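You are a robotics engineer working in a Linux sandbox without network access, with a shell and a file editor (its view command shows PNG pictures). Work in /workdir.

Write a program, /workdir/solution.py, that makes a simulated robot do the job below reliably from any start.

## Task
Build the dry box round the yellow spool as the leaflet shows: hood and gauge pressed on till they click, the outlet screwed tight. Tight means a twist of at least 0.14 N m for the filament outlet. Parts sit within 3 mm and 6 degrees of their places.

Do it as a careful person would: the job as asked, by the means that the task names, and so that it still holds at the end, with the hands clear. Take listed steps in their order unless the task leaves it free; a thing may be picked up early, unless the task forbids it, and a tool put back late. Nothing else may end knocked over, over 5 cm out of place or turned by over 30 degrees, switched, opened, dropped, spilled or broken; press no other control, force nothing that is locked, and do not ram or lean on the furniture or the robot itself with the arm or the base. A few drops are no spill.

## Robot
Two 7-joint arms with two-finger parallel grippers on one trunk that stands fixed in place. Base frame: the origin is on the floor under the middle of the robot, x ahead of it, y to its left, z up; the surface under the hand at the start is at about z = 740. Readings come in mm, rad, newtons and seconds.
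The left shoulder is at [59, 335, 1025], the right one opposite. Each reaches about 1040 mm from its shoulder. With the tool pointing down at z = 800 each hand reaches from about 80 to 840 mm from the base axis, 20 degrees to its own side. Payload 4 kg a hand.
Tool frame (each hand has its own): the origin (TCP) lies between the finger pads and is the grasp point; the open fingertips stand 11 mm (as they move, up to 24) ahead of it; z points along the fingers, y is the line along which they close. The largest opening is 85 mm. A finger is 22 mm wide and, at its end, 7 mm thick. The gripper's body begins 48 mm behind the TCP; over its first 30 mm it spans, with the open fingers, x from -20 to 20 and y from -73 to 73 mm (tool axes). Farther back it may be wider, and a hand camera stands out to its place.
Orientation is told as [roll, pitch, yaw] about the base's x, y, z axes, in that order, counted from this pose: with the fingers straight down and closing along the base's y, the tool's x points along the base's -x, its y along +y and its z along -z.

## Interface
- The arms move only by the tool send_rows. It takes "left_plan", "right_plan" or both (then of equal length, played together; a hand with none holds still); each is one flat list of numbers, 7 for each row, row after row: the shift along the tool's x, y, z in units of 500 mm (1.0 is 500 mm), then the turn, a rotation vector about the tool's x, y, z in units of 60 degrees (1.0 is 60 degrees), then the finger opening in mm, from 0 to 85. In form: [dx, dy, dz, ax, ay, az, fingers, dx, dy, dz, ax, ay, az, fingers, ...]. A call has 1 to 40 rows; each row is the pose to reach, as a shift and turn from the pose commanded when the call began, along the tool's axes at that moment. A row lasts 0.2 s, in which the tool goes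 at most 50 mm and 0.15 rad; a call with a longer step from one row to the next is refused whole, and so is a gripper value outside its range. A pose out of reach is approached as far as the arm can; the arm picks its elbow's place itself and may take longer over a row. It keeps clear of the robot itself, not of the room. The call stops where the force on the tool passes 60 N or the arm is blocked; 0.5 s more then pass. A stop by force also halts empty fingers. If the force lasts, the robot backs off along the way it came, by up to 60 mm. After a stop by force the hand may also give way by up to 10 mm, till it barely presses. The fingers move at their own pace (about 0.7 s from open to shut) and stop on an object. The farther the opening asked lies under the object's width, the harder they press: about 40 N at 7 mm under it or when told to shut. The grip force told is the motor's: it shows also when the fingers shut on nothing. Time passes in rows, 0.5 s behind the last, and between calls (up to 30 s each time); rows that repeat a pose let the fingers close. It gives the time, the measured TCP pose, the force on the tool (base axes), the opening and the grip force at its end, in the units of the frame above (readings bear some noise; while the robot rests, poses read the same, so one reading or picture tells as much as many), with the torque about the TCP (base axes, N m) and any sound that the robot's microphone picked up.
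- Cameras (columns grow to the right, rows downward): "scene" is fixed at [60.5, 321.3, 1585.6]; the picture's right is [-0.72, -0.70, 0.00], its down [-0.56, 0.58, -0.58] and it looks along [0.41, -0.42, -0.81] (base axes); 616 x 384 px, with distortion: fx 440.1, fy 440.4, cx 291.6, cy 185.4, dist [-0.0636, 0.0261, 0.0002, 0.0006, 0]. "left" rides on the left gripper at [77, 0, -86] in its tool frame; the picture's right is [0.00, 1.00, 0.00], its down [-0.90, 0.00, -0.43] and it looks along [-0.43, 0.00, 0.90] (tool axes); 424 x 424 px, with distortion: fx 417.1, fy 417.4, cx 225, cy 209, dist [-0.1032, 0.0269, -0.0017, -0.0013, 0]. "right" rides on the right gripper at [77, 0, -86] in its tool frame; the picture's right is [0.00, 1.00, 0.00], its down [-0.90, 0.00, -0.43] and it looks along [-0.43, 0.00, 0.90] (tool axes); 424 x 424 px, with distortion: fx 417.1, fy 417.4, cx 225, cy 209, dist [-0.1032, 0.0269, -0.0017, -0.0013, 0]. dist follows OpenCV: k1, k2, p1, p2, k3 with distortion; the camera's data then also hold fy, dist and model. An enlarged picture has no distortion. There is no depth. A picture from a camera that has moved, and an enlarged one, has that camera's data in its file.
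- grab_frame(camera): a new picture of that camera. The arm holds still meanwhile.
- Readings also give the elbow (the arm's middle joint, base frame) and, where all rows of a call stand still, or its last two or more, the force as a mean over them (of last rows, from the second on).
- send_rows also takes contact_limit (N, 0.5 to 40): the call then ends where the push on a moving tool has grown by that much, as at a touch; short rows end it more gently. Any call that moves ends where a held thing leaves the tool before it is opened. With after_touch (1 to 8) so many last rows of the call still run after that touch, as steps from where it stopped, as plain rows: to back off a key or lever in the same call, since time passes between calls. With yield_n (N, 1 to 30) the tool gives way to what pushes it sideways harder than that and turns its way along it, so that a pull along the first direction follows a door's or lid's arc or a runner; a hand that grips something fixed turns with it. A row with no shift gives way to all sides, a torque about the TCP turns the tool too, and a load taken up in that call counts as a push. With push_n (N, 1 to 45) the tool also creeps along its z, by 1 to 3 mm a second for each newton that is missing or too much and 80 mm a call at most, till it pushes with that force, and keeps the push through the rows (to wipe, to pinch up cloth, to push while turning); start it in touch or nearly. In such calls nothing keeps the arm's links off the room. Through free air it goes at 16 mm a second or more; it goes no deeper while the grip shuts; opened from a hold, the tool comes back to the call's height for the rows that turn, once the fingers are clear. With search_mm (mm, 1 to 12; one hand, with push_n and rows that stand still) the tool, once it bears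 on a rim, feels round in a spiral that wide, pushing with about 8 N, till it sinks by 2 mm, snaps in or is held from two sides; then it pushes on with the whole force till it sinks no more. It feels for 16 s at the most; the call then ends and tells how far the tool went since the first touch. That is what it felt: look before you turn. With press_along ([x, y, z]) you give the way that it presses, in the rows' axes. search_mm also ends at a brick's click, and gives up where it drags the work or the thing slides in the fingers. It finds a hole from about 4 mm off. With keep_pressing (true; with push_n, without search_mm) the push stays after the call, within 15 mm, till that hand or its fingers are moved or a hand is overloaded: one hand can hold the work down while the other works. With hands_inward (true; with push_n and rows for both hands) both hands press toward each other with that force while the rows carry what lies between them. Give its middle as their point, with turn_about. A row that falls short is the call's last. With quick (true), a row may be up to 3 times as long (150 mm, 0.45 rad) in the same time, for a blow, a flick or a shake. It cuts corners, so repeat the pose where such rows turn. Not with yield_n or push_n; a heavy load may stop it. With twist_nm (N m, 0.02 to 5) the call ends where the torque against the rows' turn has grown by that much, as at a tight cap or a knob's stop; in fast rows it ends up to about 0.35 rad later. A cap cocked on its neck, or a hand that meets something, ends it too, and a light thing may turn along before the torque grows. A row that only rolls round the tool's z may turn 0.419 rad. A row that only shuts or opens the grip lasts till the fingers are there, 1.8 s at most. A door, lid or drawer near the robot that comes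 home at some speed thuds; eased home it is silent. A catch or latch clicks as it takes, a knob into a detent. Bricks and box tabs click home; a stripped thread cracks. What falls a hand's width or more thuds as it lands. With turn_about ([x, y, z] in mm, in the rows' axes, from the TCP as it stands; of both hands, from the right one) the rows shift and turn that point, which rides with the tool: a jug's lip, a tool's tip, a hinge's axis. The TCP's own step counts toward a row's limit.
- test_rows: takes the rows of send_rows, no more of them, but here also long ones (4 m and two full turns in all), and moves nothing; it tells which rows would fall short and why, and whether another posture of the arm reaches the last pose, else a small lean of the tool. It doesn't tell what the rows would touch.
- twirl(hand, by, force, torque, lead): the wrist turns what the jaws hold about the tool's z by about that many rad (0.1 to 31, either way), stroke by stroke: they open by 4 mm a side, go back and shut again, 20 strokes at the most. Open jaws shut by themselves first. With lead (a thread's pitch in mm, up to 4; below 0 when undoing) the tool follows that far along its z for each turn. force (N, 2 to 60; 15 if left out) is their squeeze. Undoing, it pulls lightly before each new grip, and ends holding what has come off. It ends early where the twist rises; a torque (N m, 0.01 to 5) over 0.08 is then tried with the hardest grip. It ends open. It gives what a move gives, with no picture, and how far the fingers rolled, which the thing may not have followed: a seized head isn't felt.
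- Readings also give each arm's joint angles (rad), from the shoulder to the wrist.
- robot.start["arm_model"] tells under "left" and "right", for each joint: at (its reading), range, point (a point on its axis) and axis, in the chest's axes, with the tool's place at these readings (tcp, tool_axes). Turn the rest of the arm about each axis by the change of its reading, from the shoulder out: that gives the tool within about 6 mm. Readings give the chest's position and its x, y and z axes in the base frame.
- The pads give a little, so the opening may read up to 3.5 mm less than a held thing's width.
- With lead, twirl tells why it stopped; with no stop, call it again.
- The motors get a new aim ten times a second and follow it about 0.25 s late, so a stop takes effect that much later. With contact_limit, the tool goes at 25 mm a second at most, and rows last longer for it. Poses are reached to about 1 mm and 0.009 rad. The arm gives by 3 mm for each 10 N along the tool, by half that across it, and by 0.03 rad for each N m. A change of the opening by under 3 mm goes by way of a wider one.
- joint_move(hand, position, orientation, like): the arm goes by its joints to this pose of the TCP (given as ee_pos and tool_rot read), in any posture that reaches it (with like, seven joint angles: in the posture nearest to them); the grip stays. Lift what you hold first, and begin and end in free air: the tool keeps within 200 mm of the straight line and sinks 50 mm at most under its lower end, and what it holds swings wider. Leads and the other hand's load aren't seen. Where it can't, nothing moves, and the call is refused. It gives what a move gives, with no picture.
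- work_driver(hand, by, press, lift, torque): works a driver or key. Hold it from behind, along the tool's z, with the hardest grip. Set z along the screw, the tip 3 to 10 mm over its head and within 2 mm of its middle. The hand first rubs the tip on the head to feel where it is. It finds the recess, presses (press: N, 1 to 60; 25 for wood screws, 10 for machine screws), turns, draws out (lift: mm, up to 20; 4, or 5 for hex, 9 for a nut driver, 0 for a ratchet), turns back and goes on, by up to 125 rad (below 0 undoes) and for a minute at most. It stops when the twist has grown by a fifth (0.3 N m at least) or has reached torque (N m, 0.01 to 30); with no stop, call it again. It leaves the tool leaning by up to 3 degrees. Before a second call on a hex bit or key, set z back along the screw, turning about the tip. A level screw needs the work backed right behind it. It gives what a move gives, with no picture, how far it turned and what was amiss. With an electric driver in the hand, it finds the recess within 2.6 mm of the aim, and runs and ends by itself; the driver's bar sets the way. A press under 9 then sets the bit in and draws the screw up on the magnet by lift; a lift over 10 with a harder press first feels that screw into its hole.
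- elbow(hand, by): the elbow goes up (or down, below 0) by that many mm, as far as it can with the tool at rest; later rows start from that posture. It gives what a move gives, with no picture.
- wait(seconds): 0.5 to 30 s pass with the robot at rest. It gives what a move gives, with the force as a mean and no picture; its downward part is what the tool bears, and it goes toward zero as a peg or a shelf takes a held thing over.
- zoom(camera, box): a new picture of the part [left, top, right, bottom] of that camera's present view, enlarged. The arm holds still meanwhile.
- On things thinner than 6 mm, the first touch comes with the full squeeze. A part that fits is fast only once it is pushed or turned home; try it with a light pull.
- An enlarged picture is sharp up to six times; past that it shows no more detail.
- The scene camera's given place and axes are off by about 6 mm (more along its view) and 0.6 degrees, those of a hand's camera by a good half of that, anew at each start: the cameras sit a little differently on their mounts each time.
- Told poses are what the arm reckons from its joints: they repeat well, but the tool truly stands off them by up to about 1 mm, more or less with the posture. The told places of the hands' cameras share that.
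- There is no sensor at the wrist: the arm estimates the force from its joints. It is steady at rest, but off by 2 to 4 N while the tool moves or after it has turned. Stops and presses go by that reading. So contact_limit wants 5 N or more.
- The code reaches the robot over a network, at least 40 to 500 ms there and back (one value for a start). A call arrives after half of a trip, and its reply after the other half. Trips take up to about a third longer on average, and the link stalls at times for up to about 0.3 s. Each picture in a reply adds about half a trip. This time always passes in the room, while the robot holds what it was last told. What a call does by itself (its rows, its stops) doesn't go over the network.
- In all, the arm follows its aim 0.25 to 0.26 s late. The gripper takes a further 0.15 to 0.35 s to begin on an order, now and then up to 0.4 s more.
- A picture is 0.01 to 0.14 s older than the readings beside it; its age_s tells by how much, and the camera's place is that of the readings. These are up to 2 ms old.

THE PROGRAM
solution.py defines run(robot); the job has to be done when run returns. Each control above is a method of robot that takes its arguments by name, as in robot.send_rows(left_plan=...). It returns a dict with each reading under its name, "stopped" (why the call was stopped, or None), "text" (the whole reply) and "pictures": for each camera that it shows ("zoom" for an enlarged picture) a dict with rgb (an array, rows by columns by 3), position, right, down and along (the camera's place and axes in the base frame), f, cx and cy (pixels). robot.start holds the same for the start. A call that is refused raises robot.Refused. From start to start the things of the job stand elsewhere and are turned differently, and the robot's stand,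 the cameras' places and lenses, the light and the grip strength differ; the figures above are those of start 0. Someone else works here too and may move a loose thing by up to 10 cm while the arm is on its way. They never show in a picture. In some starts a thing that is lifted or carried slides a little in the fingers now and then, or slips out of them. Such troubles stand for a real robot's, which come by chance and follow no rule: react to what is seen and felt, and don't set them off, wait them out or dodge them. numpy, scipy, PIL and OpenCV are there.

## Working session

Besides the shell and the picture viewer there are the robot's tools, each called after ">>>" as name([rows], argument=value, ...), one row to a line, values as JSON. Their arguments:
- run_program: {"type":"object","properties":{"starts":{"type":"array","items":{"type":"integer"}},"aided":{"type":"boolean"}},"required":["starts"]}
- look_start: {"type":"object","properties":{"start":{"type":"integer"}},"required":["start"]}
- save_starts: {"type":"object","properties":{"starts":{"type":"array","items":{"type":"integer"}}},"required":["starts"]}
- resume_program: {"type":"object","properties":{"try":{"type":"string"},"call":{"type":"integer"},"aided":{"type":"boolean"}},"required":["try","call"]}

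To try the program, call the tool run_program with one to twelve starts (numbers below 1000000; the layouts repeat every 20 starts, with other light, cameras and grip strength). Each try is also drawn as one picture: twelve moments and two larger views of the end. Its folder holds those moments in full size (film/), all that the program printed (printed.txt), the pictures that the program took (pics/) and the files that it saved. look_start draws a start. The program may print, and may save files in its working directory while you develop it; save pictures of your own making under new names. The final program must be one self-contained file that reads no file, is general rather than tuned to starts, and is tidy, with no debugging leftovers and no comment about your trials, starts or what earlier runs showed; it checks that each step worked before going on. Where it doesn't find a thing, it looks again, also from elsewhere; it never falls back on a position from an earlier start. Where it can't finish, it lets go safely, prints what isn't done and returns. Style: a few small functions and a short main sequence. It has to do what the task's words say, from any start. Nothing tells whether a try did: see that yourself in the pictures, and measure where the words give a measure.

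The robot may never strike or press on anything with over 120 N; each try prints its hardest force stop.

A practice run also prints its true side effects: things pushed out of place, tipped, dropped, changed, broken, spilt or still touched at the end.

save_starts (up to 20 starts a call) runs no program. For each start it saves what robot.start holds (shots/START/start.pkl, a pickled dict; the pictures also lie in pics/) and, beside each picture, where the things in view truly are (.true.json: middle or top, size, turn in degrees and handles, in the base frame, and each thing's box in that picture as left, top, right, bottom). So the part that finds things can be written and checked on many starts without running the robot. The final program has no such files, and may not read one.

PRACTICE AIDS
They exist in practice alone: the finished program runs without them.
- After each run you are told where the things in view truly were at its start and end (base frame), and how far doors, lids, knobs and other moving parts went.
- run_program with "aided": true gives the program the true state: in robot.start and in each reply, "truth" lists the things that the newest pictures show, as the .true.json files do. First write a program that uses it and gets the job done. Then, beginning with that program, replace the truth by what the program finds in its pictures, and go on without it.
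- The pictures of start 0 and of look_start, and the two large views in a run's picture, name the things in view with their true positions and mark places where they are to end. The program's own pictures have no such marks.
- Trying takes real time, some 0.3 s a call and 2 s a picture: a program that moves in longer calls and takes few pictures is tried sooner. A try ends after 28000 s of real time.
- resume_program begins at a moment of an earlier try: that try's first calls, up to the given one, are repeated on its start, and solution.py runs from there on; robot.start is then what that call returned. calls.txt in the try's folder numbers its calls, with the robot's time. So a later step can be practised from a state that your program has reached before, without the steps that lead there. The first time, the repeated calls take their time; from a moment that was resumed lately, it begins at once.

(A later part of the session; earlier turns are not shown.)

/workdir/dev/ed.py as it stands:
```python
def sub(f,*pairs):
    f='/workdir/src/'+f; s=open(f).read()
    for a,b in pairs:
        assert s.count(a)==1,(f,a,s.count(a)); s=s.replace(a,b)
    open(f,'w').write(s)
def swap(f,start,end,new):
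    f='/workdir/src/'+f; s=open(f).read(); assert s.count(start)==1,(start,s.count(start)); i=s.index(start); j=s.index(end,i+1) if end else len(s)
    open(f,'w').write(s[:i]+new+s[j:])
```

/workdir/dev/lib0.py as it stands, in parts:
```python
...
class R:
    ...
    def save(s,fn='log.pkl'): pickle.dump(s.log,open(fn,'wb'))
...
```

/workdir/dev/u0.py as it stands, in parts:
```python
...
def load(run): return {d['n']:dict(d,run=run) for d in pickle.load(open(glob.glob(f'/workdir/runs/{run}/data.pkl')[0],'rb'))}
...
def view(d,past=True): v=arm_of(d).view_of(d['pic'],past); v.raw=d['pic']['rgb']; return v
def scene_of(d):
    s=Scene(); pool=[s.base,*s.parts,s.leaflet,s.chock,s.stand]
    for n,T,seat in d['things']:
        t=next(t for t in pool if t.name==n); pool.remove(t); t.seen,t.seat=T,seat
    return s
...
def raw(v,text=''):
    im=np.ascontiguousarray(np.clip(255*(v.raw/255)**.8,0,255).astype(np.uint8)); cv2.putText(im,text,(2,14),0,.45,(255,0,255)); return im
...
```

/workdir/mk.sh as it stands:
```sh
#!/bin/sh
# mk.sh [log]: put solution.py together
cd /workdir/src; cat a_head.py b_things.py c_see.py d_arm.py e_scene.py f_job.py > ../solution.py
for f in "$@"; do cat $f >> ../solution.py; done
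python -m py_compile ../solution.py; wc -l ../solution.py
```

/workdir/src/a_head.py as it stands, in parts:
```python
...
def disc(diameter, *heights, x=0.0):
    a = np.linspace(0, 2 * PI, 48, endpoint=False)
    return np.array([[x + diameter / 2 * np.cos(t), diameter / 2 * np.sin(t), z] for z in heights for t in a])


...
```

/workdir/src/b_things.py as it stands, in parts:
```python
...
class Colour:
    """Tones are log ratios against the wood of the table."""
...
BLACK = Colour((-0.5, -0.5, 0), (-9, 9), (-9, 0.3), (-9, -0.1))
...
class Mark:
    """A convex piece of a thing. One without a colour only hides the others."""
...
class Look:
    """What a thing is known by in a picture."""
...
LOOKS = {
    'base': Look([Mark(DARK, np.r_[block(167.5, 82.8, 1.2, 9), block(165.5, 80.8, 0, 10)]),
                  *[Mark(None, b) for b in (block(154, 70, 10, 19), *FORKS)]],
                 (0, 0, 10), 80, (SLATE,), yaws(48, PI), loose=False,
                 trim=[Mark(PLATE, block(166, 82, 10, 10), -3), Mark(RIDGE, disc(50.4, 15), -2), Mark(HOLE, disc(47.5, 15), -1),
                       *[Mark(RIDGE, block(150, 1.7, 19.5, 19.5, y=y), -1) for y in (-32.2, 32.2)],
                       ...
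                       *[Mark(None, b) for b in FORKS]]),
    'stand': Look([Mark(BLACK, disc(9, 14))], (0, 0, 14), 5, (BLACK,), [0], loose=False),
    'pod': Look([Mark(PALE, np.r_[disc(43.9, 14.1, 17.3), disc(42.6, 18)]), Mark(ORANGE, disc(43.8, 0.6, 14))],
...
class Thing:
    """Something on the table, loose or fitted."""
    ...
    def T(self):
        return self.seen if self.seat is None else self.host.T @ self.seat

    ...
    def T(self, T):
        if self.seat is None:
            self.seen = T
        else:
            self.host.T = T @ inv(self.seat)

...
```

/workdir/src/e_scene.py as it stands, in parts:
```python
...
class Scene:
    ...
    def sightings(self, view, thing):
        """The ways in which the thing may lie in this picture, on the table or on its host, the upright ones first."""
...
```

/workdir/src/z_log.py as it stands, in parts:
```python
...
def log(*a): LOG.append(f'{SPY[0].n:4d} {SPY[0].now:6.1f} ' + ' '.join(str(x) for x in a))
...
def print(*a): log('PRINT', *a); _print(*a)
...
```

```bash
cd /workdir/dev; WARY=1 python mkres.py 065_start172 193; cd ..; ./mk.sh z_log.py z_resume.py
```

```text
193 [('base', [571.0, -3.0, 740.0], False), ('pod', [571.0, -3.0, 750.0], True), ('roller', [529.0, 1.0, 761.0], True), ('roller', [612.0, -8.0, 761.0], True), ('spool', [571.0, -3.0, 772.0], True), ('hood', [558.0, -245.0, 780.0], False), ('gauge', [360.0, -298.0, 740.0], False), ('outlet', [530.0, -90.0, 740.0], False), ('leaflet', [730.0, 10.0, 740.0], False), ('chock', [602.0, 199.0, 740.0], False), ('stand', [376.0, -80.0, 740.0], False)]
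1435 ../solution.py
```

>>> resume_program(try="065_start172", call=193, aided=true)

```text
start 172: the program ran to its end; ended at 897 s after 206 calls; force stops 0; side effects: none; picture: runs/066_start172/film.png
truly, at the start (base frame, mm): dry box base middle [571.0, -3.0, 760.0], turned -6.0 degrees; spool roller middle [374.0, -5.0, 753.0], turned -63.0 degrees; spool roller middle [385.0, 132.0, 753.0], turned -63.0 degrees; desiccant pod middle [386.0, -188.0, 749.0], turned 145.0 degrees; small filament spool middle [596.0, 201.0, 817.0], turned -20.0 degrees; dry box hood middle [585.0, -231.0, 840.0], turned -156.0 degrees; humidity gauge middle [361.0, -299.0, 749.0], turned -4.0 degrees; filament outlet middle [530.0, -90.0, 754.0], turned 154.0 degrees; spool chock middle [596.0, 201.0, 753.0], turned -20.0 degrees; outlet stand middle [375.0, -80.0, 747.0], turned -90.0 degrees; red plug middle [375.0, -474.0, 746.0], turned 90.0 degrees; red motor lead middle [499.0, -500.0, 743.0]; dry box leaflet middle [820.0, 5.0, 873.0], turned -93.0 degrees; red plug middle [375.0, -526.0, 746.0], turned 90.0 degrees
truly, at the end (base frame, mm): dry box base middle [570.0, -3.0, 760.0], turned -7.0 degrees; spool roller middle [528.0, 1.0, 774.0], turned -7.0 degrees; small filament spool middle [570.0, -3.0, 842.0], turned -7.0 degrees; dry box hood middle [570.0, -3.0, 850.0], turned 173.0 degrees; humidity gauge middle [620.0, -9.0, 931.0], turned 22.0 degrees; filament outlet middle [517.0, 3.0, 936.0], turned -109.0 degrees; red plug middle [375.0, -526.0, 746.0], turned 90.0 degrees; red plug middle [375.0, -474.0, 746.0], turned 90.0 degrees; red motor lead middle [499.0, -500.0, 743.0]; green plug middle [359.0, -669.0,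 746.0], turned 0.0 degrees; green plug middle [411.0, -669.0, 746.0], turned 0.0 degrees; stepper driver unit middle [510.0, -765.0, 757.0], turned -90.0 degrees
The dry box is built.
real 802 pics 40
```

```bash
cd /workdir; grep -v "twirl\|track" runs/066_start172/log.txt | cut -c1-165 | head -40; ls runs | tail -3; cp -r src old/src_066
```

```text
   2  373.3    examine hood 0.84 [ 636 -309  780] yaw -131 tilt 90 ERR [-1.   1.   2.3] -0.8 truetilt 90
   4  377.3    examine hood 0.87 [ 636 -309  780] yaw -130 tilt 89 ERR [-0.8  1.3  1.6] 0.5 truetilt 90
   4  377.3 PICK hood right [ 709. -372.  797.] twist 5.66 lean 0.14 cost 301 False
  11  392.9    grip 0.21 [-192.    2.  -46.] lean [-0.  81.4] w 36.0  [-2.8 -1.5  8.1] -0.3 truetilt 85
  15  405.6    grip 0.23 [-192.    2.  -46.] lean [-0.  81.4] w 36.0  [-20.6  -2.1  47.6] 0.6 truetilt 31
  23  416.9   LOWER hood False proud -7.8 F 5.98 lag [ 0.5 -1.2  4.1] stretch 530
  30  433.2    examine hood 0.67 [ 527 -253  780] yaw 0 tilt 89 ERR [-1.   1.4  2. ] 0.1 truetilt 90
  32  433.2    examine hood 0.78 [ 527 -253  779] yaw -1 tilt 90 ERR [-0.9  1.4  1.3] -0.6 truetilt 90
  34  449.2    examine hood 0.83 [ 527 -252  781] yaw -1 tilt 90 ERR [-0.8  1.6  2.6] -1.5 truetilt 90
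  36  453.8    examine hood 0.86 [ 528 -253  779] yaw 0 tilt 90 ERR [-0.4  1.3  1. ] 0.1 truetilt 90
  36  453.8 PICK hood right [ 530. -352.  793.] twist 4.76 lean 0.57 cost 245 False
  43  470.2    grip 0.11 [-159.9   -2.  -119.5] lean [ 0.  57.3] w 36.0  [-0.8  1.4  2.5] 0.3 truetilt 89
  46  476.8    grip 0.16 [-159.9   -2.  -119.5] lean [ 0.  57.3] w 36.0  [-2.2  1.3  4.4] -0.2 truetilt 1
  50  482.1   LOWER hood False proud 2.3 F 10.11 lag [ 0.6 -0.1  4.2] stretch 595
  56  492.6    examine hood 0.95 [ 526 -259  840] yaw 0 tilt 0 ERR [-0.7  0.5 -0. ] 0.5 truetilt 0
  58  494.2    examine hood 0.94 [ 526 -259  840] yaw 1 tilt 0 ERR [-0.5  0.2 -0. ] 0.5 truetilt 0
  58  494.2 PICK hood right [ 530. -259.  942.] twist 6.14 lean 0.0 cost 142 True
  61  498.5 SITS spool True 0.76 [-0.3 -0.4 -0. ] [570  -2 842] yaw 174 tilt 0 ERR [-1.2  0.6  0. ] -0.2 truetilt 90
  63  503.6    examine hood 0.96 [ 526 -258  840] yaw 0 tilt 0 ERR [-0.7  0.5 -0. ] 0.5 truetilt 0
  65  505.2    examine hood 0.94 [ 526 -258  840] yaw 1 tilt 0 ERR [-0.7  0.5 -0. ] 0.6 truetilt 0
  65  505.2 PICK hood right [ 530. -258.  942.] twist 6.14 lean 0.0 cost 141 True
  70  512.5    grip 0.78 [  -4.    -0.  -202.7] lean [-0.  0.] w 15.9  [0.2 0.8 0.1] 0.4 truetilt 0
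  73  523.3    grip 0.86 [  -4.3   -0.  -202.8] lean [-0.  0.] w 15.9  [ 1.7 -1.2 -0.5] 0.3 truetilt 7
  77  532.4    grip 0.83 [  -4.4   -0.  -202.8] lean [-0.   0.1] w 15.9  [ 1.1 -0.8 -0.4] -0.2 truetilt 0
  86  546.5        send_rows ['heard: snap'] [565.7, -1.9, 953.0]
  86  546.5   LOWER hood True proud 0.2 F 3.31 lag [0.3 0.1 3.6] stretch 648
  92  558.2    examine gauge 0.99 [ 360 -299  749] yaw -3 tilt 0 ERR [-0.8  0.2  0.5]  truetilt 0
  94  560.3    examine gauge 0.99 [ 360 -299  749] yaw -3 tilt 0 ERR [-0.7  0.3  0.5]  truetilt 0
  94  560.3 PICK gauge right [ 360. -299.  771.] twist 2.45 lean 0.0 cost 35 True
  99  568.4    grip 0.80 [  0.3  -0.  -32.4] lean [0. 0.] w 44.7  [ 1.1  0.1 -0.5]  truetilt 1
 101  577.4    grip 0.70 [  0.3  -0.  -32.4] lean [0. 0.] w 44.7  [ 1.3 -0.7 -1.6]  truetilt 1
 104  580.1    grip 0.75 [  0.3  -0.  -32.4] lean [0. 0.] w 44.7  [ 1.3 -0.1 -1.1]  truetilt 1
 116  598.4        send_rows ['heard: snap'] [619.9, -7.9, 952.5]
 116  598.4   LOWER gauge True proud -1.4 F 1.87 lag [ 0.  -0.1  1.2] stretch 689
 122  611.9    examine outlet 0.00 [530 -90 754] yaw 1 tilt 0 ERR [ 79. -10.   1.]  truetilt 90
 124  611.9    examine outlet 0.98 [450 -79 753] yaw 53 tilt 90 ERR [-1.1  0.5  0.1]  truetilt 90
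 126  629.0    examine outlet 0.78 [450 -80 753] yaw 55 tilt 90 ERR [-0.9 -0.2  0.1]  truetilt 90
 128  638.9    examine outlet 0.94 [451 -80 754] yaw 56 tilt 90 ERR [-0.  -0.4  0.5]  truetilt 90
 128  638.9 PICK outlet right [466. -91. 763.] twist 5.15 lean 1.12 cost 292 False
 133  651.5    grip 0.57 [ -6.4  -0.  -32.9] lean [ 0.  25.9] w 25.5  [-0.7 -0.3  0.7]  truetilt 90
065_start176
065_start179
066_start172
```

```bash
cd /workdir; for s in 141 143; do grep "examine stand" runs/059_start$s/log.txt | cut -c1-140; done; grep -h "examine stand" runs/05[89]*/log.txt runs/06[45]*/log.txt | awk '{print $5}' | sort -n | tr '\n' ' '; cd dev; python - <<'E'
from u0 import *
import re
ims=[]
for r in ('059_start141','059_start143','064_start154','064_start163'):
    D=load(r); ns=[int(l.split()[0]) for l in open(f'/workdir/runs/{r}/log.txt') if 'examine stand' in l]
    for n in ns[:3]: ims.append(cv2.resize(raw(view(D[n]),f'{r[4:]} {n}'),(300,300)))
save('/tmp/m.png',ims,4)
E
```

```text
  33   43.8    examine stand 0.71 [327 -32 747] yaw -0 tilt 0
  34   43.8    examine stand 0.77 [336  -8 747] yaw 0 tilt 0
  33   41.9    examine stand 0.71 [375  19 747] yaw -0 tilt 0 ERR [-0.2 -1.4  0. ]  truetilt 0
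  34   41.9    examine stand 0.52 [ 659 -133  747] yaw -0 tilt 0 ERR [ 284.3 -152.6   -0. ]  truetilt 0
  35   41.9    examine stand 0.71 [375  19 747] yaw -0 tilt 0 ERR [-0.2 -1.3 -0. ]  truetilt 0
  40   52.0    examine stand 0.75 [623 -25 747] yaw -0 tilt 0
0.31 0.39 0.41 0.48 0.51 0.52 0.53 0.54 0.55 0.58 0.58 0.59 0.59 0.61 0.61 0.61 0.61 0.62 0.63 0.63 0.64 0.64 0.64 0.67 0.71 0.71 0.71 0.73 0.73 0.73 0.73 0.73 0.73 0.74 0.75 0.75 0.75 0.75 0.76 0.76 0.76 0.76 0.76 0.77 0.77 0.78 0.79 0.79 0.79 0.79 0.79 0.80 0.80 0.80 0.81 0.81 0.82 0.82 0.82 0.82 0.83 0.83 0.83 0.84 0.84 0.84 0.84 0.84 0.85 0.85 0.85 0.85 0.85 0.86 0.87 
```

View /tmp/m.png

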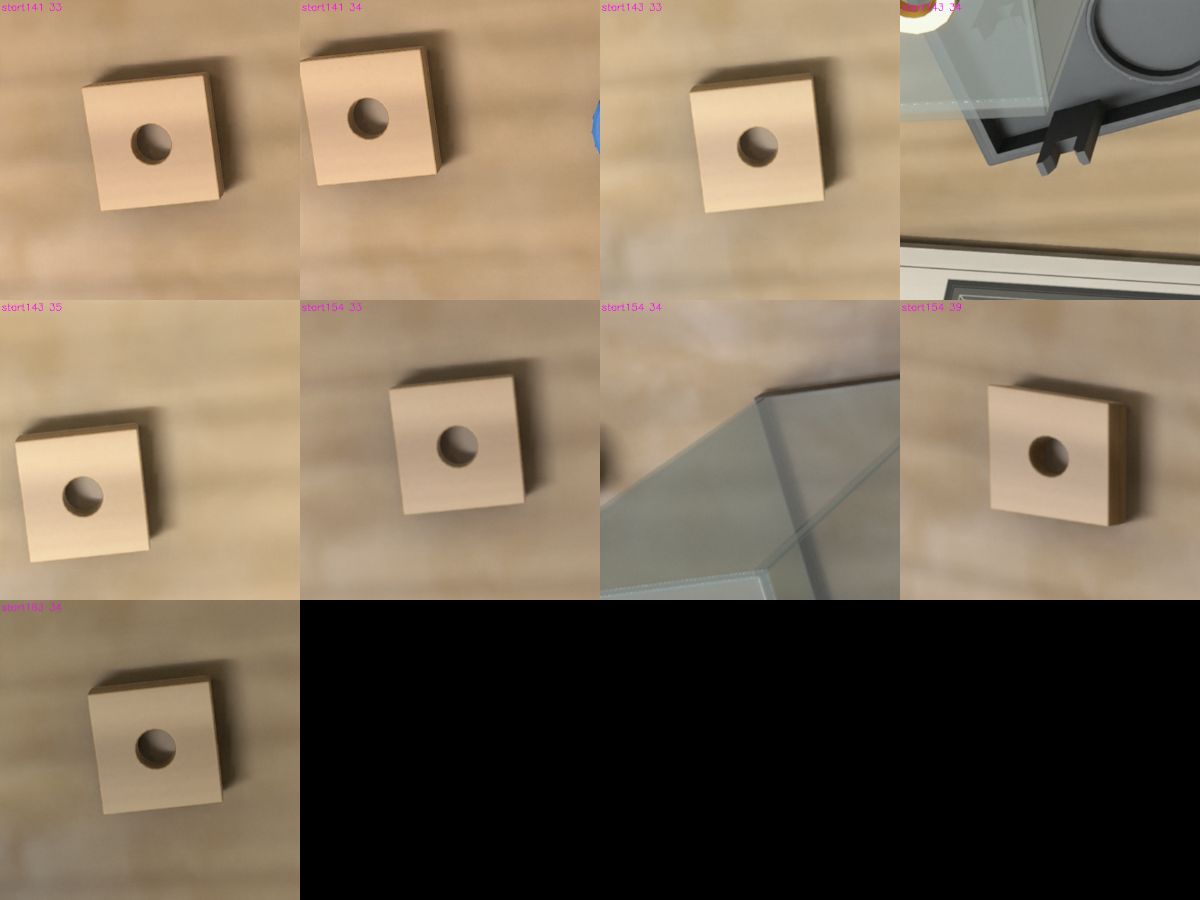

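```bash
cd /workdir/dev; cat > c7.py <<'E'
from u0 import *
runs=sorted(glob.glob('/workdir/runs/058_start*')+glob.glob('/workdir/runs/059_start*')+glob.glob('/workdir/runs/064_start*'))
cases=[]
for r in runs:
    D=load(os.path.basename(r)); tr=next(t['centre'] for k in sorted(D) for t in D[k]['truth'] if t['name']=='outlet stand')
    for l in open(r+'/log.txt'):
        if 'examine stand' in l: cases.append((r[-3:],D[int(l.split()[0])],np.array(tr)))
for dia,col in ((9,BLACK),(10.5,BLACK),(11.5,BLACK),(11,Colour((-0.5,-0.5,0),(-9,0.1),(-9,0.3),(-9,-0.05)))):
    LOOKS['stand']=Look([Mark(col, disc(dia, 14))], (0, 0, 14), dia/2+0.3, (col,), [0], loose=False); good,bad=[],[]
    for r,d,tr in cases:
        s=scene_of(d); v=view(d); st=Thing('stand'); S=list(s.sightings(v,st))
        g=[sc for sc,T in S if norm(T[:2,3]-tr[:2])<6]; b=[sc for sc,T in S if norm(T[:2,3]-tr[:2])>=6]
        if g: good.append(max(g))
        bad.append(max(b,default=0))
    print(dia,len(good),'true',np.percentile(good,[0,10,50,90]),'false',np.sort(bad)[-5:],flush=True)
E
timeout 400 python c7.py
```

```text
9 45 true [0.53 0.61 0.8  0.85] false [0.75 0.76 0.76 0.77 0.8 ]
10.5 45 true [0.66 0.67 0.74 0.88] false [0.73 0.73 0.74 0.75 0.79]
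11.5 45 true [0.68 0.74 0.79 0.96] false [0.67 0.67 0.67 0.68 0.68]
11 45 true [0.64 0.67 0.7  0.77] false [0.67 0.68 0.69 0.69 0.7 ]
```

```bash
cd /workdir/dev; sed -i 's/^for dia,col in .*/for dia,col in ((11.8,BLACK),(12.1,BLACK),(12.5,BLACK)):/' c7.py; timeout 400 python c7.py
```

```text
11.8 45 true [0.7  0.74 0.78 0.96] false [0.66 0.66 0.66 0.66 0.69]
12.1 45 true [0.69 0.72 0.77 0.95] false [0.63 0.66 0.66 0.67 0.69]
12.5 45 true [0.58 0.64 0.74 0.89] false [0.62 0.62 0.63 0.64 0.68]
```

```bash
cd /workdir/dev; cat > e.py <<'E'
from ed import *
sub('b_things.py',("Look([Mark(BLACK, disc(9, 14))], (0, 0, 14), 5,","Look([Mark(BLACK, disc(11.9, 14))], (0, 0, 14), 6.2,"))
E
python e.py; cd ..; ./mk.sh; awk 'length>130' solution.py | wc -l; grep -n "open(\|pickle\|truth\|SPY" solution.py; python -m pyflakes solution.py 2>&1 | head; cp solution.py old/solution_067_plain.py
```

```text
1354 ../solution.py
0
python3.13: No module named pyflakes
```

>>> run_program(starts=[200,201,202,203,204,205,206,207,208,209,210,211])

```text
start 200: the program ran to its end; ended at 622 s after 283 calls; force stops 0; side effects: none; picture: runs/067_start200/film.png
truly, at the start (base frame, mm): dry box base middle [402.0, -61.0, 760.0], turned 29.0 degrees; spool roller middle [298.0, 64.0, 753.0], turned -63.0 degrees; spool roller middle [368.0, 143.0, 753.0], turned -86.0 degrees; desiccant pod middle [259.0, -204.0, 749.0], turned -137.0 degrees; small filament spool middle [482.0, 127.0, 817.0], turned -59.0 degrees; dry box hood middle [415.0, -293.0, 840.0], turned 109.0 degrees; humidity gauge middle [302.0, -310.0, 749.0], turned 146.0 degrees; filament outlet middle [271.0, -139.0, 754.0], turned -17.0 degrees; spool chock middle [482.0, 127.0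, 753.0], turned -59.0 degrees; red motor lead middle [399.0, -500.0, 743.0]; dry box leaflet middle [733.0, 0.0, 873.0], turned -86.0 degrees; red plug middle [275.0, -474.0, 746.0], turned 90.0 degrees; outlet stand middle [275.0, -80.0, 747.0], turned -90.0 degrees; red plug middle [275.0, -526.0, 746.0], turned 90.0 degrees
truly, at the end (base frame, mm): dry box base middle [401.0, -62.0, 760.0], turned 28.0 degrees; spool roller middle [364.0, -82.0, 774.0], turned -152.0 degrees; spool roller middle [439.0, -42.0, 774.0], turned -152.0 degrees; small filament spool middle [402.0, -63.0, 842.0], turned -152.0 degrees; dry box hood middle [401.0, -62.0, 850.0], turned -152.0 degrees; humidity gauge middle [445.0, -38.0, 931.0], turned 167.0 degrees; filament outlet middle [354.0, -88.0, 936.0], turned 45.0 degrees; red motor lead middle [399.0, -500.0, 743.0]; red plug middle [275.0, -526.0, 746.0], turned 90.0 degrees; red plug middle [275.0, -474.0, 746.0], turned 90.0 degrees; green plug middle [311.0, -670.0, 746.0], turned 0.0 degrees; green plug middle [259.0, -670.0, 746.0], turned 0.0 degrees; stepper driver unit middle [410.0, -765.0, 757.0], turned -90.0 degrees; motor test rig middle [510.0, -765.0, 776.0], turned -90.0 degrees
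The dry box is built.

start 201: the program ran to its end; ended at 621 s after 289 calls; force stops 0; side effects: none; picture: runs/067_start201/film.png
truly, at the start (base frame, mm): dry box base middle [433.0, -3.0, 760.0], turned -98.0 degrees; spool roller middle [349.0, 153.0, 753.0], turned -79.0 degrees; spool roller middle [352.0, 285.0, 753.0], turned -95.0 degrees; desiccant pod middle [432.0, -282.0, 749.0], turned -86.0 degrees; small filament spool middle [590.0, 191.0, 817.0], turned -13.0 degrees; dry box hood middle [550.0, -147.0, 840.0], turned 93.0 degrees; humidity gauge middle [345.0, -260.0, 749.0], turned -96.0 degrees; filament outlet middle [335.0, 48.0, 754.0], turned 71.0 degrees; spool chock middle [590.0, 191.0, 753.0], turned -13.0 degrees; dry box leaflet middle [813.0, -95.0, 873.0], turned -93.0 degrees; outlet stand middle [325.0, -30.0, 747.0], turned -90.0 degrees; red motor lead middle [449.0, -450.0, 743.0]; red plug middle [325.0, -424.0, 746.0], turned 90.0 degrees; red plug middle [325.0, -476.0, 746.0], turned 90.0 degrees
truly, at the end (base frame, mm): dry box base middle [433.0, -2.0, 760.0], turned -98.0 degrees; small filament spool middle [434.0, -3.0, 841.0], turned -98.0 degrees; dry box hood middle [433.0, -2.0, 850.0], turned 82.0 degrees; humidity gauge middle [426.0, -52.0, 931.0], turned -73.0 degrees; filament outlet middle [441.0, 51.0, 936.0], turned -159.0 degrees; red plug middle [325.0, -476.0, 746.0], turned 90.0 degrees; green plug middle [361.0, -620.0, 746.0], turned 0.0 degrees; red plug middle [325.0, -424.0, 746.0], turned 90.0 degrees; red motor lead middle [449.0, -450.0, 743.0]; green plug middle [309.0, -620.0, 746.0], turned 0.0 degrees; stepper driver unit middle [460.0, -715.0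, 757.0], turned -90.0 degrees; green motor lead middle [335.0, -744.0, 743.0]; motor test rig middle [560.0, -715.0, 776.0], turned -90.0 degrees
The dry box is built.

start 202: the program ran to its end; ended at 658 s after 305 calls; force stops 0; side effects: none; picture: runs/067_start202/film.png
truly, at the start (base frame, mm): dry box base middle [519.0, -28.0, 760.0], turned -93.0 degrees; spool roller middle [365.0, 57.0, 753.0], turned -106.0 degrees; spool roller middle [524.0, 233.0, 753.0], turned -63.0 degrees; desiccant pod middle [669.0, -34.0, 749.0], turned -88.0 degrees; small filament spool middle [595.0, 139.0, 817.0], turned -18.0 degrees; dry box hood middle [514.0, -245.0, 840.0], turned -100.0 degrees; humidity gauge middle [410.0, -263.0, 749.0], turned -172.0 degrees; filament outlet middle [433.0, -17.0, 754.0], turned -174.0 degrees; spool chock middle [595.0, 139.0, 753.0], turned -18.0 degrees; outlet stand middle [375.0, -80.0, 747.0], turned -90.0 degrees; dry box leaflet middle [844.0, -42.0, 873.0], turned -83.0 degrees
truly, at the end (base frame, mm): dry box base middle [519.0, -29.0, 760.0], turned -93.0 degrees; spool roller middle [518.0, -71.0, 774.0], turned -93.0 degrees; spool roller middle [522.0, 14.0, 774.0], turned -93.0 degrees; desiccant pod middle [520.0, -29.0, 759.0], turned -73.0 degrees; small filament spool middle [520.0, -28.0, 842.0], turned -93.0 degrees; dry box hood middle [519.0, -29.0, 850.0], turned -93.0 degrees; humidity gauge middle [522.0, 21.0, 931.0], turned -146.0 degrees; filament outlet middle [517.0, -82.0, 936.0], turned 161.0 degrees; red plug middle [375.0, -526.0, 746.0], turned 90.0 degrees; red plug middle [375.0, -474.0, 746.0], turned 90.0 degrees; red motor lead middle [499.0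, -500.0, 743.0]; green plug middle [359.0, -669.0, 746.0], turned 0.0 degrees; green plug middle [411.0, -669.0, 746.0], turned 0.0 degrees; stepper driver unit middle [510.0, -765.0, 757.0], turned -90.0 degrees
The dry box is built.

start 203: the program ran to its end; ended at 629 s after 314 calls; force stops 0; side effects: none; picture: runs/067_start203/film.png
truly, at the start (base frame, mm): dry box base middle [605.0, -83.0, 760.0], turned -78.0 degrees; spool roller middle [357.0, 205.0, 753.0], turned -128.0 degrees; spool roller middle [454.0, 196.0, 753.0], turned -100.0 degrees; desiccant pod middle [501.0, 112.0, 749.0], turned 90.0 degrees; small filament spool middle [554.0, 290.0, 817.0], turned -6.0 degrees; dry box hood middle [484.0, -151.0, 840.0], turned 87.0 degrees; humidity gauge middle [363.0, -163.0, 749.0], turned -130.0 degrees; filament outlet middle [439.0, 316.0, 754.0], turned -119.0 degrees; spool chock middle [554.0, 290.0, 753.0], turned -6.0 degrees; red motor lead middle [499.0, -400.0, 743.0]; outlet stand middle [375.0, 20.0, 747.0], turned -90.0 degrees; dry box leaflet middle [828.0, -30.0, 873.0], turned -101.0 degrees
truly, at the end (base frame, mm): dry box base middle [605.0, -82.0, 760.0], turned -79.0 degrees; spool roller middle [598.0, -41.0, 774.0], turned -79.0 degrees; spool roller middle [614.0, -124.0, 774.0], turned -79.0 degrees; desiccant pod middle [606.0, -82.0, 759.0], turned -49.0 degrees; small filament spool middle [606.0, -82.0, 841.0], turned -79.0 degrees; dry box hood middle [605.0, -82.0, 850.0], turned 101.0 degrees; humidity gauge middle [615.0, -131.0, 931.0], turned -141.0 degrees; filament outlet middle [595.0, -29.0, 936.0], turned -109.0 degrees; green plug middle [359.0, -569.0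, 746.0], turned 0.0 degrees; green plug middle [411.0, -569.0, 746.0], turned 0.0 degrees; red plug middle [375.0, -426.0, 746.0], turned 90.0 degrees; stepper driver unit middle [510.0, -665.0, 757.0], turned -90.0 degrees; red motor lead middle [499.0, -400.0, 743.0]; green motor lead middle [385.0, -694.0, 743.0]; motor test rig middle [610.0, -665.0, 776.0], turned -90.0 degrees
Trouble with the spool: it slid in the fingers
The dry box is built.

start 204: the program ran to its end; ended at 667 s after 281 calls; force stops 0; side effects: none; picture: runs/067_start204/film.png
truly, at the start (base frame, mm): dry box base middle [551.0, 27.0, 760.0], turned 165.0 degrees; spool roller middle [342.0, 73.0, 753.0], turned -122.0 degrees; spool roller middle [320.0, 165.0, 753.0], turned -93.0 degrees; desiccant pod middle [377.0, -250.0, 749.0], turned 117.0 degrees; small filament spool middle [486.0, 197.0, 817.0], turned -11.0 degrees; dry box hood middle [539.0, -293.0, 840.0], turned -48.0 degrees; humidity gauge middle [308.0, -108.0, 749.0], turned 142.0 degrees; filament outlet middle [421.0, -102.0, 754.0], turned -47.0 degrees; spool chock middle [486.0, 197.0, 753.0], turned -11.0 degrees; outlet stand middle [325.0, -30.0, 747.0], turned -90.0 degrees; dry box leaflet middle [808.0, -9.0, 873.0], turned -94.0 degrees; red motor lead middle [449.0, -450.0, 743.0]
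truly, at the end (base frame, mm): dry box base middle [550.0, 27.0, 760.0], turned 164.0 degrees; spool roller middle [510.0, 39.0, 774.0], turned 164.0 degrees; spool roller middle [591.0, 16.0, 774.0], turned -16.0 degrees; desiccant pod middle [551.0, 28.0, 759.0], turned 42.0 degrees; small filament spool middle [551.0, 28.0, 842.0], turned -16.0 degrees; dry box hood middle [550.0, 27.0, 850.0], turned 164.0 degrees; humidity gauge middle [599.0, 14.0, 931.0], turned -164.0 degrees; filament outlet middle [498.0, 42.0, 936.0], turned 63.0 degrees; red plug middle [325.0, -476.0, 746.0], turned 90.0 degrees; green plug middle [361.0, -620.0, 746.0], turned 0.0 degrees; red plug middle [325.0, -424.0, 746.0], turned 90.0 degrees; red motor lead middle [449.0, -450.0, 743.0]; green plug middle [309.0, -620.0, 746.0], turned 0.0 degrees; stepper driver unit middle [460.0, -715.0, 757.0], turned -90.0 degrees; green motor lead middle [335.0, -744.0, 743.0]; motor test rig middle [560.0, -715.0, 776.0], turned -90.0 degrees
The dry box is built.

start 205: the program ran to its end; ended at 692 s after 327 calls; force stops 0; side effects: none; picture: runs/067_start205/film.png
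truly, at the start (base frame, mm): dry box base middle [588.0, -30.0, 760.0], turned 81.0 degrees; spool roller middle [355.0, 73.0, 753.0], turned -125.0 degrees; spool roller middle [469.0, 128.0, 753.0], turned -65.0 degrees; desiccant pod middle [451.0, 36.0, 749.0], turned -152.0 degrees; small filament spool middle [578.0, 248.0, 817.0], turned -30.0 degrees; dry box hood middle [640.0, -319.0, 840.0], turned 114.0 degrees; humidity gauge middle [362.0, -270.0, 749.0], turned 61.0 degrees; filament outlet middle [434.0, -300.0, 754.0], turned 166.0 degrees; spool chock middle [578.0, 248.0, 753.0], turned -30.0 degrees; red motor lead middle [449.0, -450.0, 743.0]; outlet stand middle [325.0, -30.0, 747.0], turned -90.0 degrees; dry box leaflet middle [800.0, 41.0, 873.0], turned -82.0 degrees; red plug middle [325.0, -424.0, 746.0], turned 90.0 degrees; red plug middle [325.0, -476.0, 746.0], turned 90.0 degrees
truly, at the end (base frame, mm): dry box base middle [588.0, -29.0, 760.0], turned 81.0 degrees; spool roller middle [595.0, 13.0, 774.0], turned -99.0 degrees; spool roller middle [581.0, -71.0, 774.0], turned -99.0 degrees; desiccant pod middle [588.0, -29.0, 759.0], turned -117.0 degrees; small filament spool middle [588.0, -29.0, 842.0], turned -99.0 degrees; dry box hood middle [588.0, -29.0, 850.0], turned -99.0 degrees; humidity gauge middle [596.0, 21.0, 931.0], turned 138.0 degrees; filament outlet middle [579.0, -82.0, 936.0], turned 179.0 degrees; red plug middle [325.0, -476.0, 746.0], turned 90.0 degrees; green plug middle [361.0, -619.0, 746.0], turned 0.0 degrees; red motor lead middle [449.0, -450.0, 743.0]; red plug middle [325.0, -424.0, 746.0], turned 90.0 degrees; green plug middle [309.0, -619.0, 746.0], turned 0.0 degrees; stepper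 driver unit middle [460.0, -715.0, 757.0], turned -90.0 degrees; green motor lead middle [335.0, -744.0, 743.0]; motor test rig middle [560.0, -715.0, 776.0], turned -90.0 degrees
Trouble with the gauge: stopped in row 29 (right hand): the held thing left the tool
The dry box is built.

start 206: the program ran to its end; ended at 711 s after 308 calls; force stops 0; side effects: none; picture: runs/067_start206/film.png
truly, at the start (base frame, mm): dry box base middle [504.0, 13.0, 760.0], turned -71.0 degrees; spool roller middle [387.0, 232.0, 753.0], turned -67.0 degrees; spool roller middle [314.0, 307.0, 753.0], turned -111.0 degrees; desiccant pod middle [379.0, 89.0, 749.0], turned 29.0 degrees; small filament spool middle [515.0, 300.0, 817.0], turned -47.0 degrees; dry box hood middle [366.0, -137.0, 840.0], turned -93.0 degrees; humidity gauge middle [274.0, -70.0, 749.0], turned 150.0 degrees; filament outlet middle [453.0, -189.0, 754.0], turned -57.0 degrees; outlet stand middle [275.0, 20.0, 747.0], turned -90.0 degrees; spool chock middle [515.0, 300.0, 753.0], turned -47.0 degrees; red plug middle [275.0, -374.0, 746.0], turned 90.0 degrees
truly, at the end (base frame, mm): dry box base middle [505.0, 12.0, 760.0], turned -71.0 degrees; spool roller middle [519.0, -27.0, 774.0], turned -71.0 degrees; spool roller middle [492.0, 53.0, 774.0], turned -71.0 degrees; desiccant pod middle [505.0, 12.0, 759.0], turned 15.0 degrees; small filament spool middle [506.0, 13.0, 842.0], turned -71.0 degrees; dry box hood middle [505.0, 12.0, 850.0], turned -71.0 degrees; humidity gauge middle [489.0, 60.0, 931.0], turned 140.0 degrees; filament outlet middle [523.0, -39.0, 936.0], turned -20.0 degrees; green plug middle [311.0, -570.0, 746.0], turned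 0.0 degrees; stepper driver unit middle [410.0, -665.0, 757.0], turned -90.0 degrees; red motor lead middle [399.0, -400.0, 743.0]; green plug middle [259.0, -570.0, 746.0], turned 0.0 degrees; red plug middle [275.0, -426.0, 746.0], turned 90.0 degrees; motor test rig middle [510.0, -665.0, 776.0], turned -90.0 degrees; red plug middle [275.0, -374.0, 746.0], turned 90.0 degrees; green motor lead middle [285.0, -694.0, 743.0]
Trouble with the roller: the fingers missed it
The dry box is built.

start 207: the program ran to its end; ended at 797 s after 343 calls; force stops 0; side effects: none; picture: runs/067_start207/film.png
truly, at the start (base frame, mm): dry box base middle [551.0, 34.0, 760.0], turned -83.0 degrees; spool roller middle [417.0, 112.0, 753.0], turned -98.0 degrees; spool roller middle [527.0, 297.0, 753.0], turned -106.0 degrees; desiccant pod middle [650.0, -161.0, 749.0], turned -143.0 degrees; small filament spool middle [641.0, 253.0, 817.0], turned -52.0 degrees; dry box hood middle [609.0, -283.0, 840.0], turned -150.0 degrees; humidity gauge middle [436.0, 36.0, 749.0], turned -45.0 degrees; filament outlet middle [673.0, -77.0, 754.0], turned 126.0 degrees; outlet stand middle [425.0, -30.0, 747.0], turned -90.0 degrees; spool chock middle [641.0, 253.0, 753.0], turned -52.0 degrees
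truly, at the end (base frame, mm): dry box base middle [552.0, 33.0, 760.0], turned -83.0 degrees; spool roller middle [557.0, -9.0, 774.0], turned -83.0 degrees; spool roller middle [547.0, 76.0, 774.0], turned -83.0 degrees; small filament spool middle [551.0, 33.0, 842.0], turned -83.0 degrees; dry box hood middle [552.0, 33.0, 850.0], turned -83.0 degrees; filament outlet middle [558.0, -20.0, 936.0], turned -20.0 degrees; red plug middle [425.0, -476.0, 746.0], turned 90.0 degrees; green plug middle [409.0, -619.0, 746.0], turned 0.0 degrees; red plug middle [425.0, -424.0, 746.0], turned 90.0 degrees; green plug middle [461.0, -619.0, 746.0], turned 0.0 degrees; red motor lead middle [549.0, -450.0, 743.0]; green motor lead middle [435.0, -744.0, 743.0]; stepper driver unit middle [560.0, -715.0, 757.0], turned -90.0 degrees
Trouble with the spool: it is not seen in its place
The dry box is built.

start 208: the program ran to its end; ended at 741 s after 345 calls; force stops 0; side effects: none; picture: runs/067_start208/film.png
truly, at the start (base frame, mm): dry box base middle [588.0, 0.0, 760.0], turned -73.0 degrees; spool roller middle [413.0, 34.0, 753.0], turned -61.0 degrees; spool roller middle [499.0, 266.0, 753.0], turned -111.0 degrees; desiccant pod middle [466.0, -138.0, 749.0], turned 128.0 degrees; small filament spool middle [613.0, 246.0, 817.0], turned -48.0 degrees; dry box hood middle [637.0, -293.0, 840.0], turned 16.0 degrees; humidity gauge middle [611.0, -167.0, 749.0], turned 130.0 degrees; filament outlet middle [717.0, 139.0, 754.0], turned -129.0 degrees; outlet stand middle [425.0, -30.0, 747.0], turned -90.0 degrees; spool chock middle [613.0, 246.0, 753.0], turned -48.0 degrees; dry box leaflet middle [887.0, -11.0,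 873.0], turned -91.0 degrees; red plug middle [425.0, -424.0, 746.0], turned 90.0 degrees; red motor lead middle [549.0, -450.0, 743.0]
truly, at the end (base frame, mm): dry box base middle [588.0, 0.0, 760.0], turned -74.0 degrees; spool roller middle [576.0, 40.0, 774.0], turned 106.0 degrees; spool roller middle [601.0, -41.0, 774.0], turned 106.0 degrees; desiccant pod middle [588.0, -1.0, 759.0], turned 144.0 degrees; small filament spool middle [589.0, 0.0, 842.0], turned -74.0 degrees; dry box hood middle [588.0, 0.0, 850.0], turned 106.0 degrees; humidity gauge middle [603.0, -48.0, 931.0], turned 128.0 degrees; filament outlet middle [573.0, 52.0, 936.0], turned -54.0 degrees; red plug middle [425.0, -476.0, 746.0], turned 90.0 degrees; red plug middle [425.0, -424.0, 746.0], turned 90.0 degrees; green plug middle [409.0, -620.0, 746.0], turned 0.0 degrees; green plug middle [461.0, -620.0, 746.0], turned 0.0 degrees; red motor lead middle [549.0, -450.0, 743.0]; green motor lead middle [435.0, -744.0, 743.0]; stepper driver unit middle [560.0, -715.0, 757.0], turned -90.0 degrees
Trouble with the roller: stopped in row 7 (left hand): the held thing left the tool
Trouble with the gauge: stopped in row 17 (right hand): the held thing left the tool
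Trouble with the gauge: no hand can take it
The dry box is built.

start 209: the program ran to its end; ended at 573 s after 282 calls; force stops 0; side effects: none; picture: runs/067_start209/film.png
truly, at the start (base frame, mm): dry box base middle [393.0, -50.0, 760.0], turned -93.0 degrees; spool roller middle [406.0, 112.0, 753.0], turned -104.0 degrees; spool roller middle [286.0, 202.0, 753.0], turned -86.0 degrees; desiccant pod middle [524.0, -39.0, 749.0], turned 110.0 degrees; small filament spool middle [478.0, 201.0, 817.0], turned -22.0 degrees; dry box hood middle [505.0, -315.0, 840.0], turned 25.0 degrees; humidity gauge middle [303.0, -196.0, 749.0], turned 102.0 degrees; filament outlet middle [490.0, -128.0, 754.0], turned -94.0 degrees; spool chock middle [478.0, 201.0, 753.0], turned -22.0 degrees; outlet stand middle [275.0, -80.0, 747.0], turned -90.0 degrees; dry box leaflet middle [762.0, 57.0, 873.0], turned -88.0 degrees; red motor lead middle [399.0, -500.0, 743.0]; red plug middle [275.0, -474.0, 746.0], turned 90.0 degrees; red plug middle [275.0, -526.0, 746.0], turned 90.0 degrees
truly, at the end (base frame, mm): dry box base middle [393.0, -49.0, 760.0], turned -93.0 degrees; spool roller middle [392.0, -92.0, 774.0], turned -93.0 degrees; desiccant pod middle [393.0, -48.0, 759.0], turned 78.0 degrees; small filament spool middle [394.0, -49.0, 841.0], turned -93.0 degrees; dry box hood middle [393.0, -49.0, 850.0], turned 88.0 degrees; humidity gauge middle [391.0, -99.0, 931.0], turned 112.0 degrees; filament outlet middle [395.0, 5.0, 936.0], turned -74.0 degrees; red motor lead middle [399.0, -500.0, 743.0]; red plug middle [275.0, -526.0, 746.0], turned 90.0 degrees; red plug middle [275.0, -474.0, 746.0], turned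 90.0 degrees; green plug middle [311.0, -670.0, 746.0], turned 0.0 degrees; green plug middle [259.0, -670.0, 746.0], turned 0.0 degrees; stepper driver unit middle [410.0, -765.0, 757.0], turned -90.0 degrees; motor test rig middle [510.0, -765.0, 776.0], turned -90.0 degrees
The dry box is built.

start 210: the program ran to its end; ended at 669 s after 283 calls; force stops 0; side effects: none; picture: runs/067_start210/film.png
truly, at the start (base frame, mm): dry box base middle [459.0, -67.0, 760.0], turned 2.0 degrees; spool roller middle [319.0, 151.0, 753.0], turned -57.0 degrees; spool roller middle [323.0, 243.0, 753.0], turned -58.0 degrees; desiccant pod middle [305.0, -290.0, 749.0], turned -68.0 degrees; small filament spool middle [485.0, 208.0, 817.0], turned -28.0 degrees; dry box hood middle [535.0, -284.0, 840.0], turned 46.0 degrees; humidity gauge middle [357.0, 34.0, 749.0], turned -63.0 degrees; filament outlet middle [482.0, 79.0, 754.0], turned 79.0 degrees; dry box leaflet middle [768.0, -28.0, 873.0], turned -92.0 degrees; spool chock middle [485.0, 208.0, 753.0], turned -28.0 degrees
truly, at the end (base frame, mm): dry box base middle [458.0, -67.0, 760.0], turned 1.0 degrees; spool roller middle [416.0, -69.0, 774.0], turned 1.0 degrees; desiccant pod middle [459.0, -67.0, 759.0], turned 21.0 degrees; small filament spool middle [458.0, -67.0, 842.0], turned 1.0 degrees; dry box hood middle [458.0, -67.0, 850.0], turned -178.0 degrees; humidity gauge middle [508.0, -66.0, 931.0], turned -89.0 degrees; filament outlet middle [404.0, -69.0, 936.0], turned 85.0 degrees; red motor lead middle [399.0, -450.0, 743.0]; red plug middle [275.0, -476.0, 746.0], turned 90.0 degrees; green plug middle [311.0, -620.0, 746.0], turned 0.0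 degrees; red plug middle [275.0, -424.0, 746.0], turned 90.0 degrees; green plug middle [259.0, -620.0, 746.0], turned 0.0 degrees; stepper driver unit middle [410.0, -715.0, 757.0], turned -90.0 degrees; motor test rig middle [510.0, -715.0, 776.0], turned -90.0 degrees; green motor lead middle [285.0, -744.0, 743.0]
The dry box is built.

start 211: the program ran to its end; ended at 728 s after 297 calls; force stops 0; side effects: none; picture: runs/067_start211/film.png
truly, at the start (base frame, mm): dry box base middle [542.0, 90.0, 760.0], turned 140.0 degrees; spool roller middle [312.0, 90.0, 753.0], turned -106.0 degrees; spool roller middle [318.0, 288.0, 753.0], turned -122.0 degrees; desiccant pod middle [361.0, -93.0, 749.0], turned 147.0 degrees; small filament spool middle [483.0, 300.0, 817.0], turned -34.0 degrees; dry box hood middle [328.0, -242.0, 840.0], turned 88.0 degrees; humidity gauge middle [557.0, -144.0, 749.0], turned -168.0 degrees; filament outlet middle [296.0, -55.0, 754.0], turned -139.0 degrees; outlet stand middle [325.0, 20.0, 747.0], turned -90.0 degrees; spool chock middle [483.0, 300.0, 753.0], turned -34.0 degrees
truly, at the end (base frame, mm): dry box base middle [541.0, 90.0, 760.0], turned 140.0 degrees; spool roller middle [509.0, 117.0, 774.0], turned -40.0 degrees; small filament spool middle [541.0, 89.0, 842.0], turned -40.0 degrees; dry box hood middle [541.0, 90.0, 850.0], turned 140.0 degrees; humidity gauge middle [580.0, 57.0, 931.0], turned -151.0 degrees; filament outlet middle [500.0, 124.0, 936.0], turned -54.0 degrees; green plug middle [361.0, -570.0, 746.0], turned 0.0 degrees; green plug middle [309.0, -570.0, 746.0], turned 0.0 degrees; red plug middle [325.0, -426.0, 746.0], turned 90.0 degrees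; stepper driver unit middle [460.0, -665.0, 757.0], turned -90.0 degrees; red motor lead middle [449.0, -400.0, 743.0]; red plug middle [325.0, -374.0, 746.0], turned 90.0 degrees; green motor lead middle [335.0, -694.0, 743.0]; motor test rig middle [560.0, -665.0, 776.0], turned -90.0 degrees; spool chock middle [483.0, 300.0, 753.0], turned -34.0 degrees
Trouble with the roller: the fingers missed it
The dry box is built.
```

```bash
cd /workdir; cmp solution.py old/solution_067_plain.py && echo same; cat dev/pics.py; for s in 200 201 207 209 210 211; do echo $s $(ls runs/067_start$s/pics/*.png | wc -l) $(ls runs/067_start$s/pics/*.png | tail -1); done; ls runs/067_start207/pics/*.png | xargs -n1 basename | tr '\n' ' '
```

```text
same
import sys,cv2,numpy as np,json,os
run=sys.argv[1]; S=int(os.environ.get('S',256)); ims=[]
for n in sys.argv[2:]:
    im=cv2.resize(cv2.imread(f'/workdir/runs/{run}/pics/{int(n):03d}_zoom.png'),(S,S),interpolation=cv2.INTER_AREA); cv2.putText(im,n,(2,14),0,.5,(255,0,255)); ims.append(im)
k=1280//S
while len(ims)%k: ims.append(ims[0]*0)
cv2.imwrite('/tmp/m.png',np.vstack([np.hstack(ims[i:i+k]) for i in range(0,len(ims),k)]))
200 83 runs/067_start200/pics/277_zoom.png
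201 88 runs/067_start201/pics/282_zoom.png
207 99 runs/067_start207/pics/344_zoom.png
209 82 runs/067_start209/pics/269_zoom.png
210 84 runs/067_start210/pics/276_zoom.png
211 87 runs/067_start211/pics/293_zoom.png
000_left.png 000_right.png 000_scene.png 007_zoom.png 008_zoom.png 011_zoom.png 012_zoom.png 013_zoom.png 016_zoom.png 017_zoom.png 018_zoom.png 019_zoom.png 020_zoom.png 024_zoom.png 025_zoom.png 027_zoom.png 029_zoom.png 030_zoom.png 032_zoom.png 034_zoom.png 035_zoom.png 037_zoom.png 038_zoom.png 039_zoom.png 040_zoom.png 041_zoom.png 042_zoom.png 045_zoom.png 046_zoom.png 047_zoom.png 053_zoom.png 056_zoom.png 057_zoom.png 060_zoom.png 063_zoom.png 071_zoom.png 074_zoom.png 075_zoom.png 077_zoom.png 092_zoom.png 093_zoom.png 095_zoom.png 098_zoom.png 104_zoom.png 106_zoom.png 107_zoom.png 110_zoom.png 125_zoom.png 126_zoom.png 129_zoom.png 131_zoom.png 137_zoom.png 139_zoom.png 151_zoom.png 153_zoom.png 158_zoom.png 161_zoom.png 162_zoom.png 164_zoom.png 179_zoom.png 180_zoom.png 184_zoom.png 186_zoom.png 192_zoom.png 194_zoom.png 195_zoom.png 198_zoom.png 215_zoom.png 216_zoom.png 218_zoom.png 219_zoom.png 221_zoom.png 222_zoom.png 224_zoom.png 226_zoom.png 231_zoom.png 234_zoom.png 235_zoom.png 237_zoom.png 258_zoom.png 259_zoom.png 263_zoom.png 265_zoom.png 270_zoom.png 274_zoom.png 275_zoom.png 278_zoom.png 296_zoom.png 298_zoom.png 303_zoom.png 305_zoom.png 306_zoom.png 308_zoom.png 330_zoom.png 332_zoom.png 337_zoom.png 341_zoom.png 342_zoom.png 344_zoom.png 
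```

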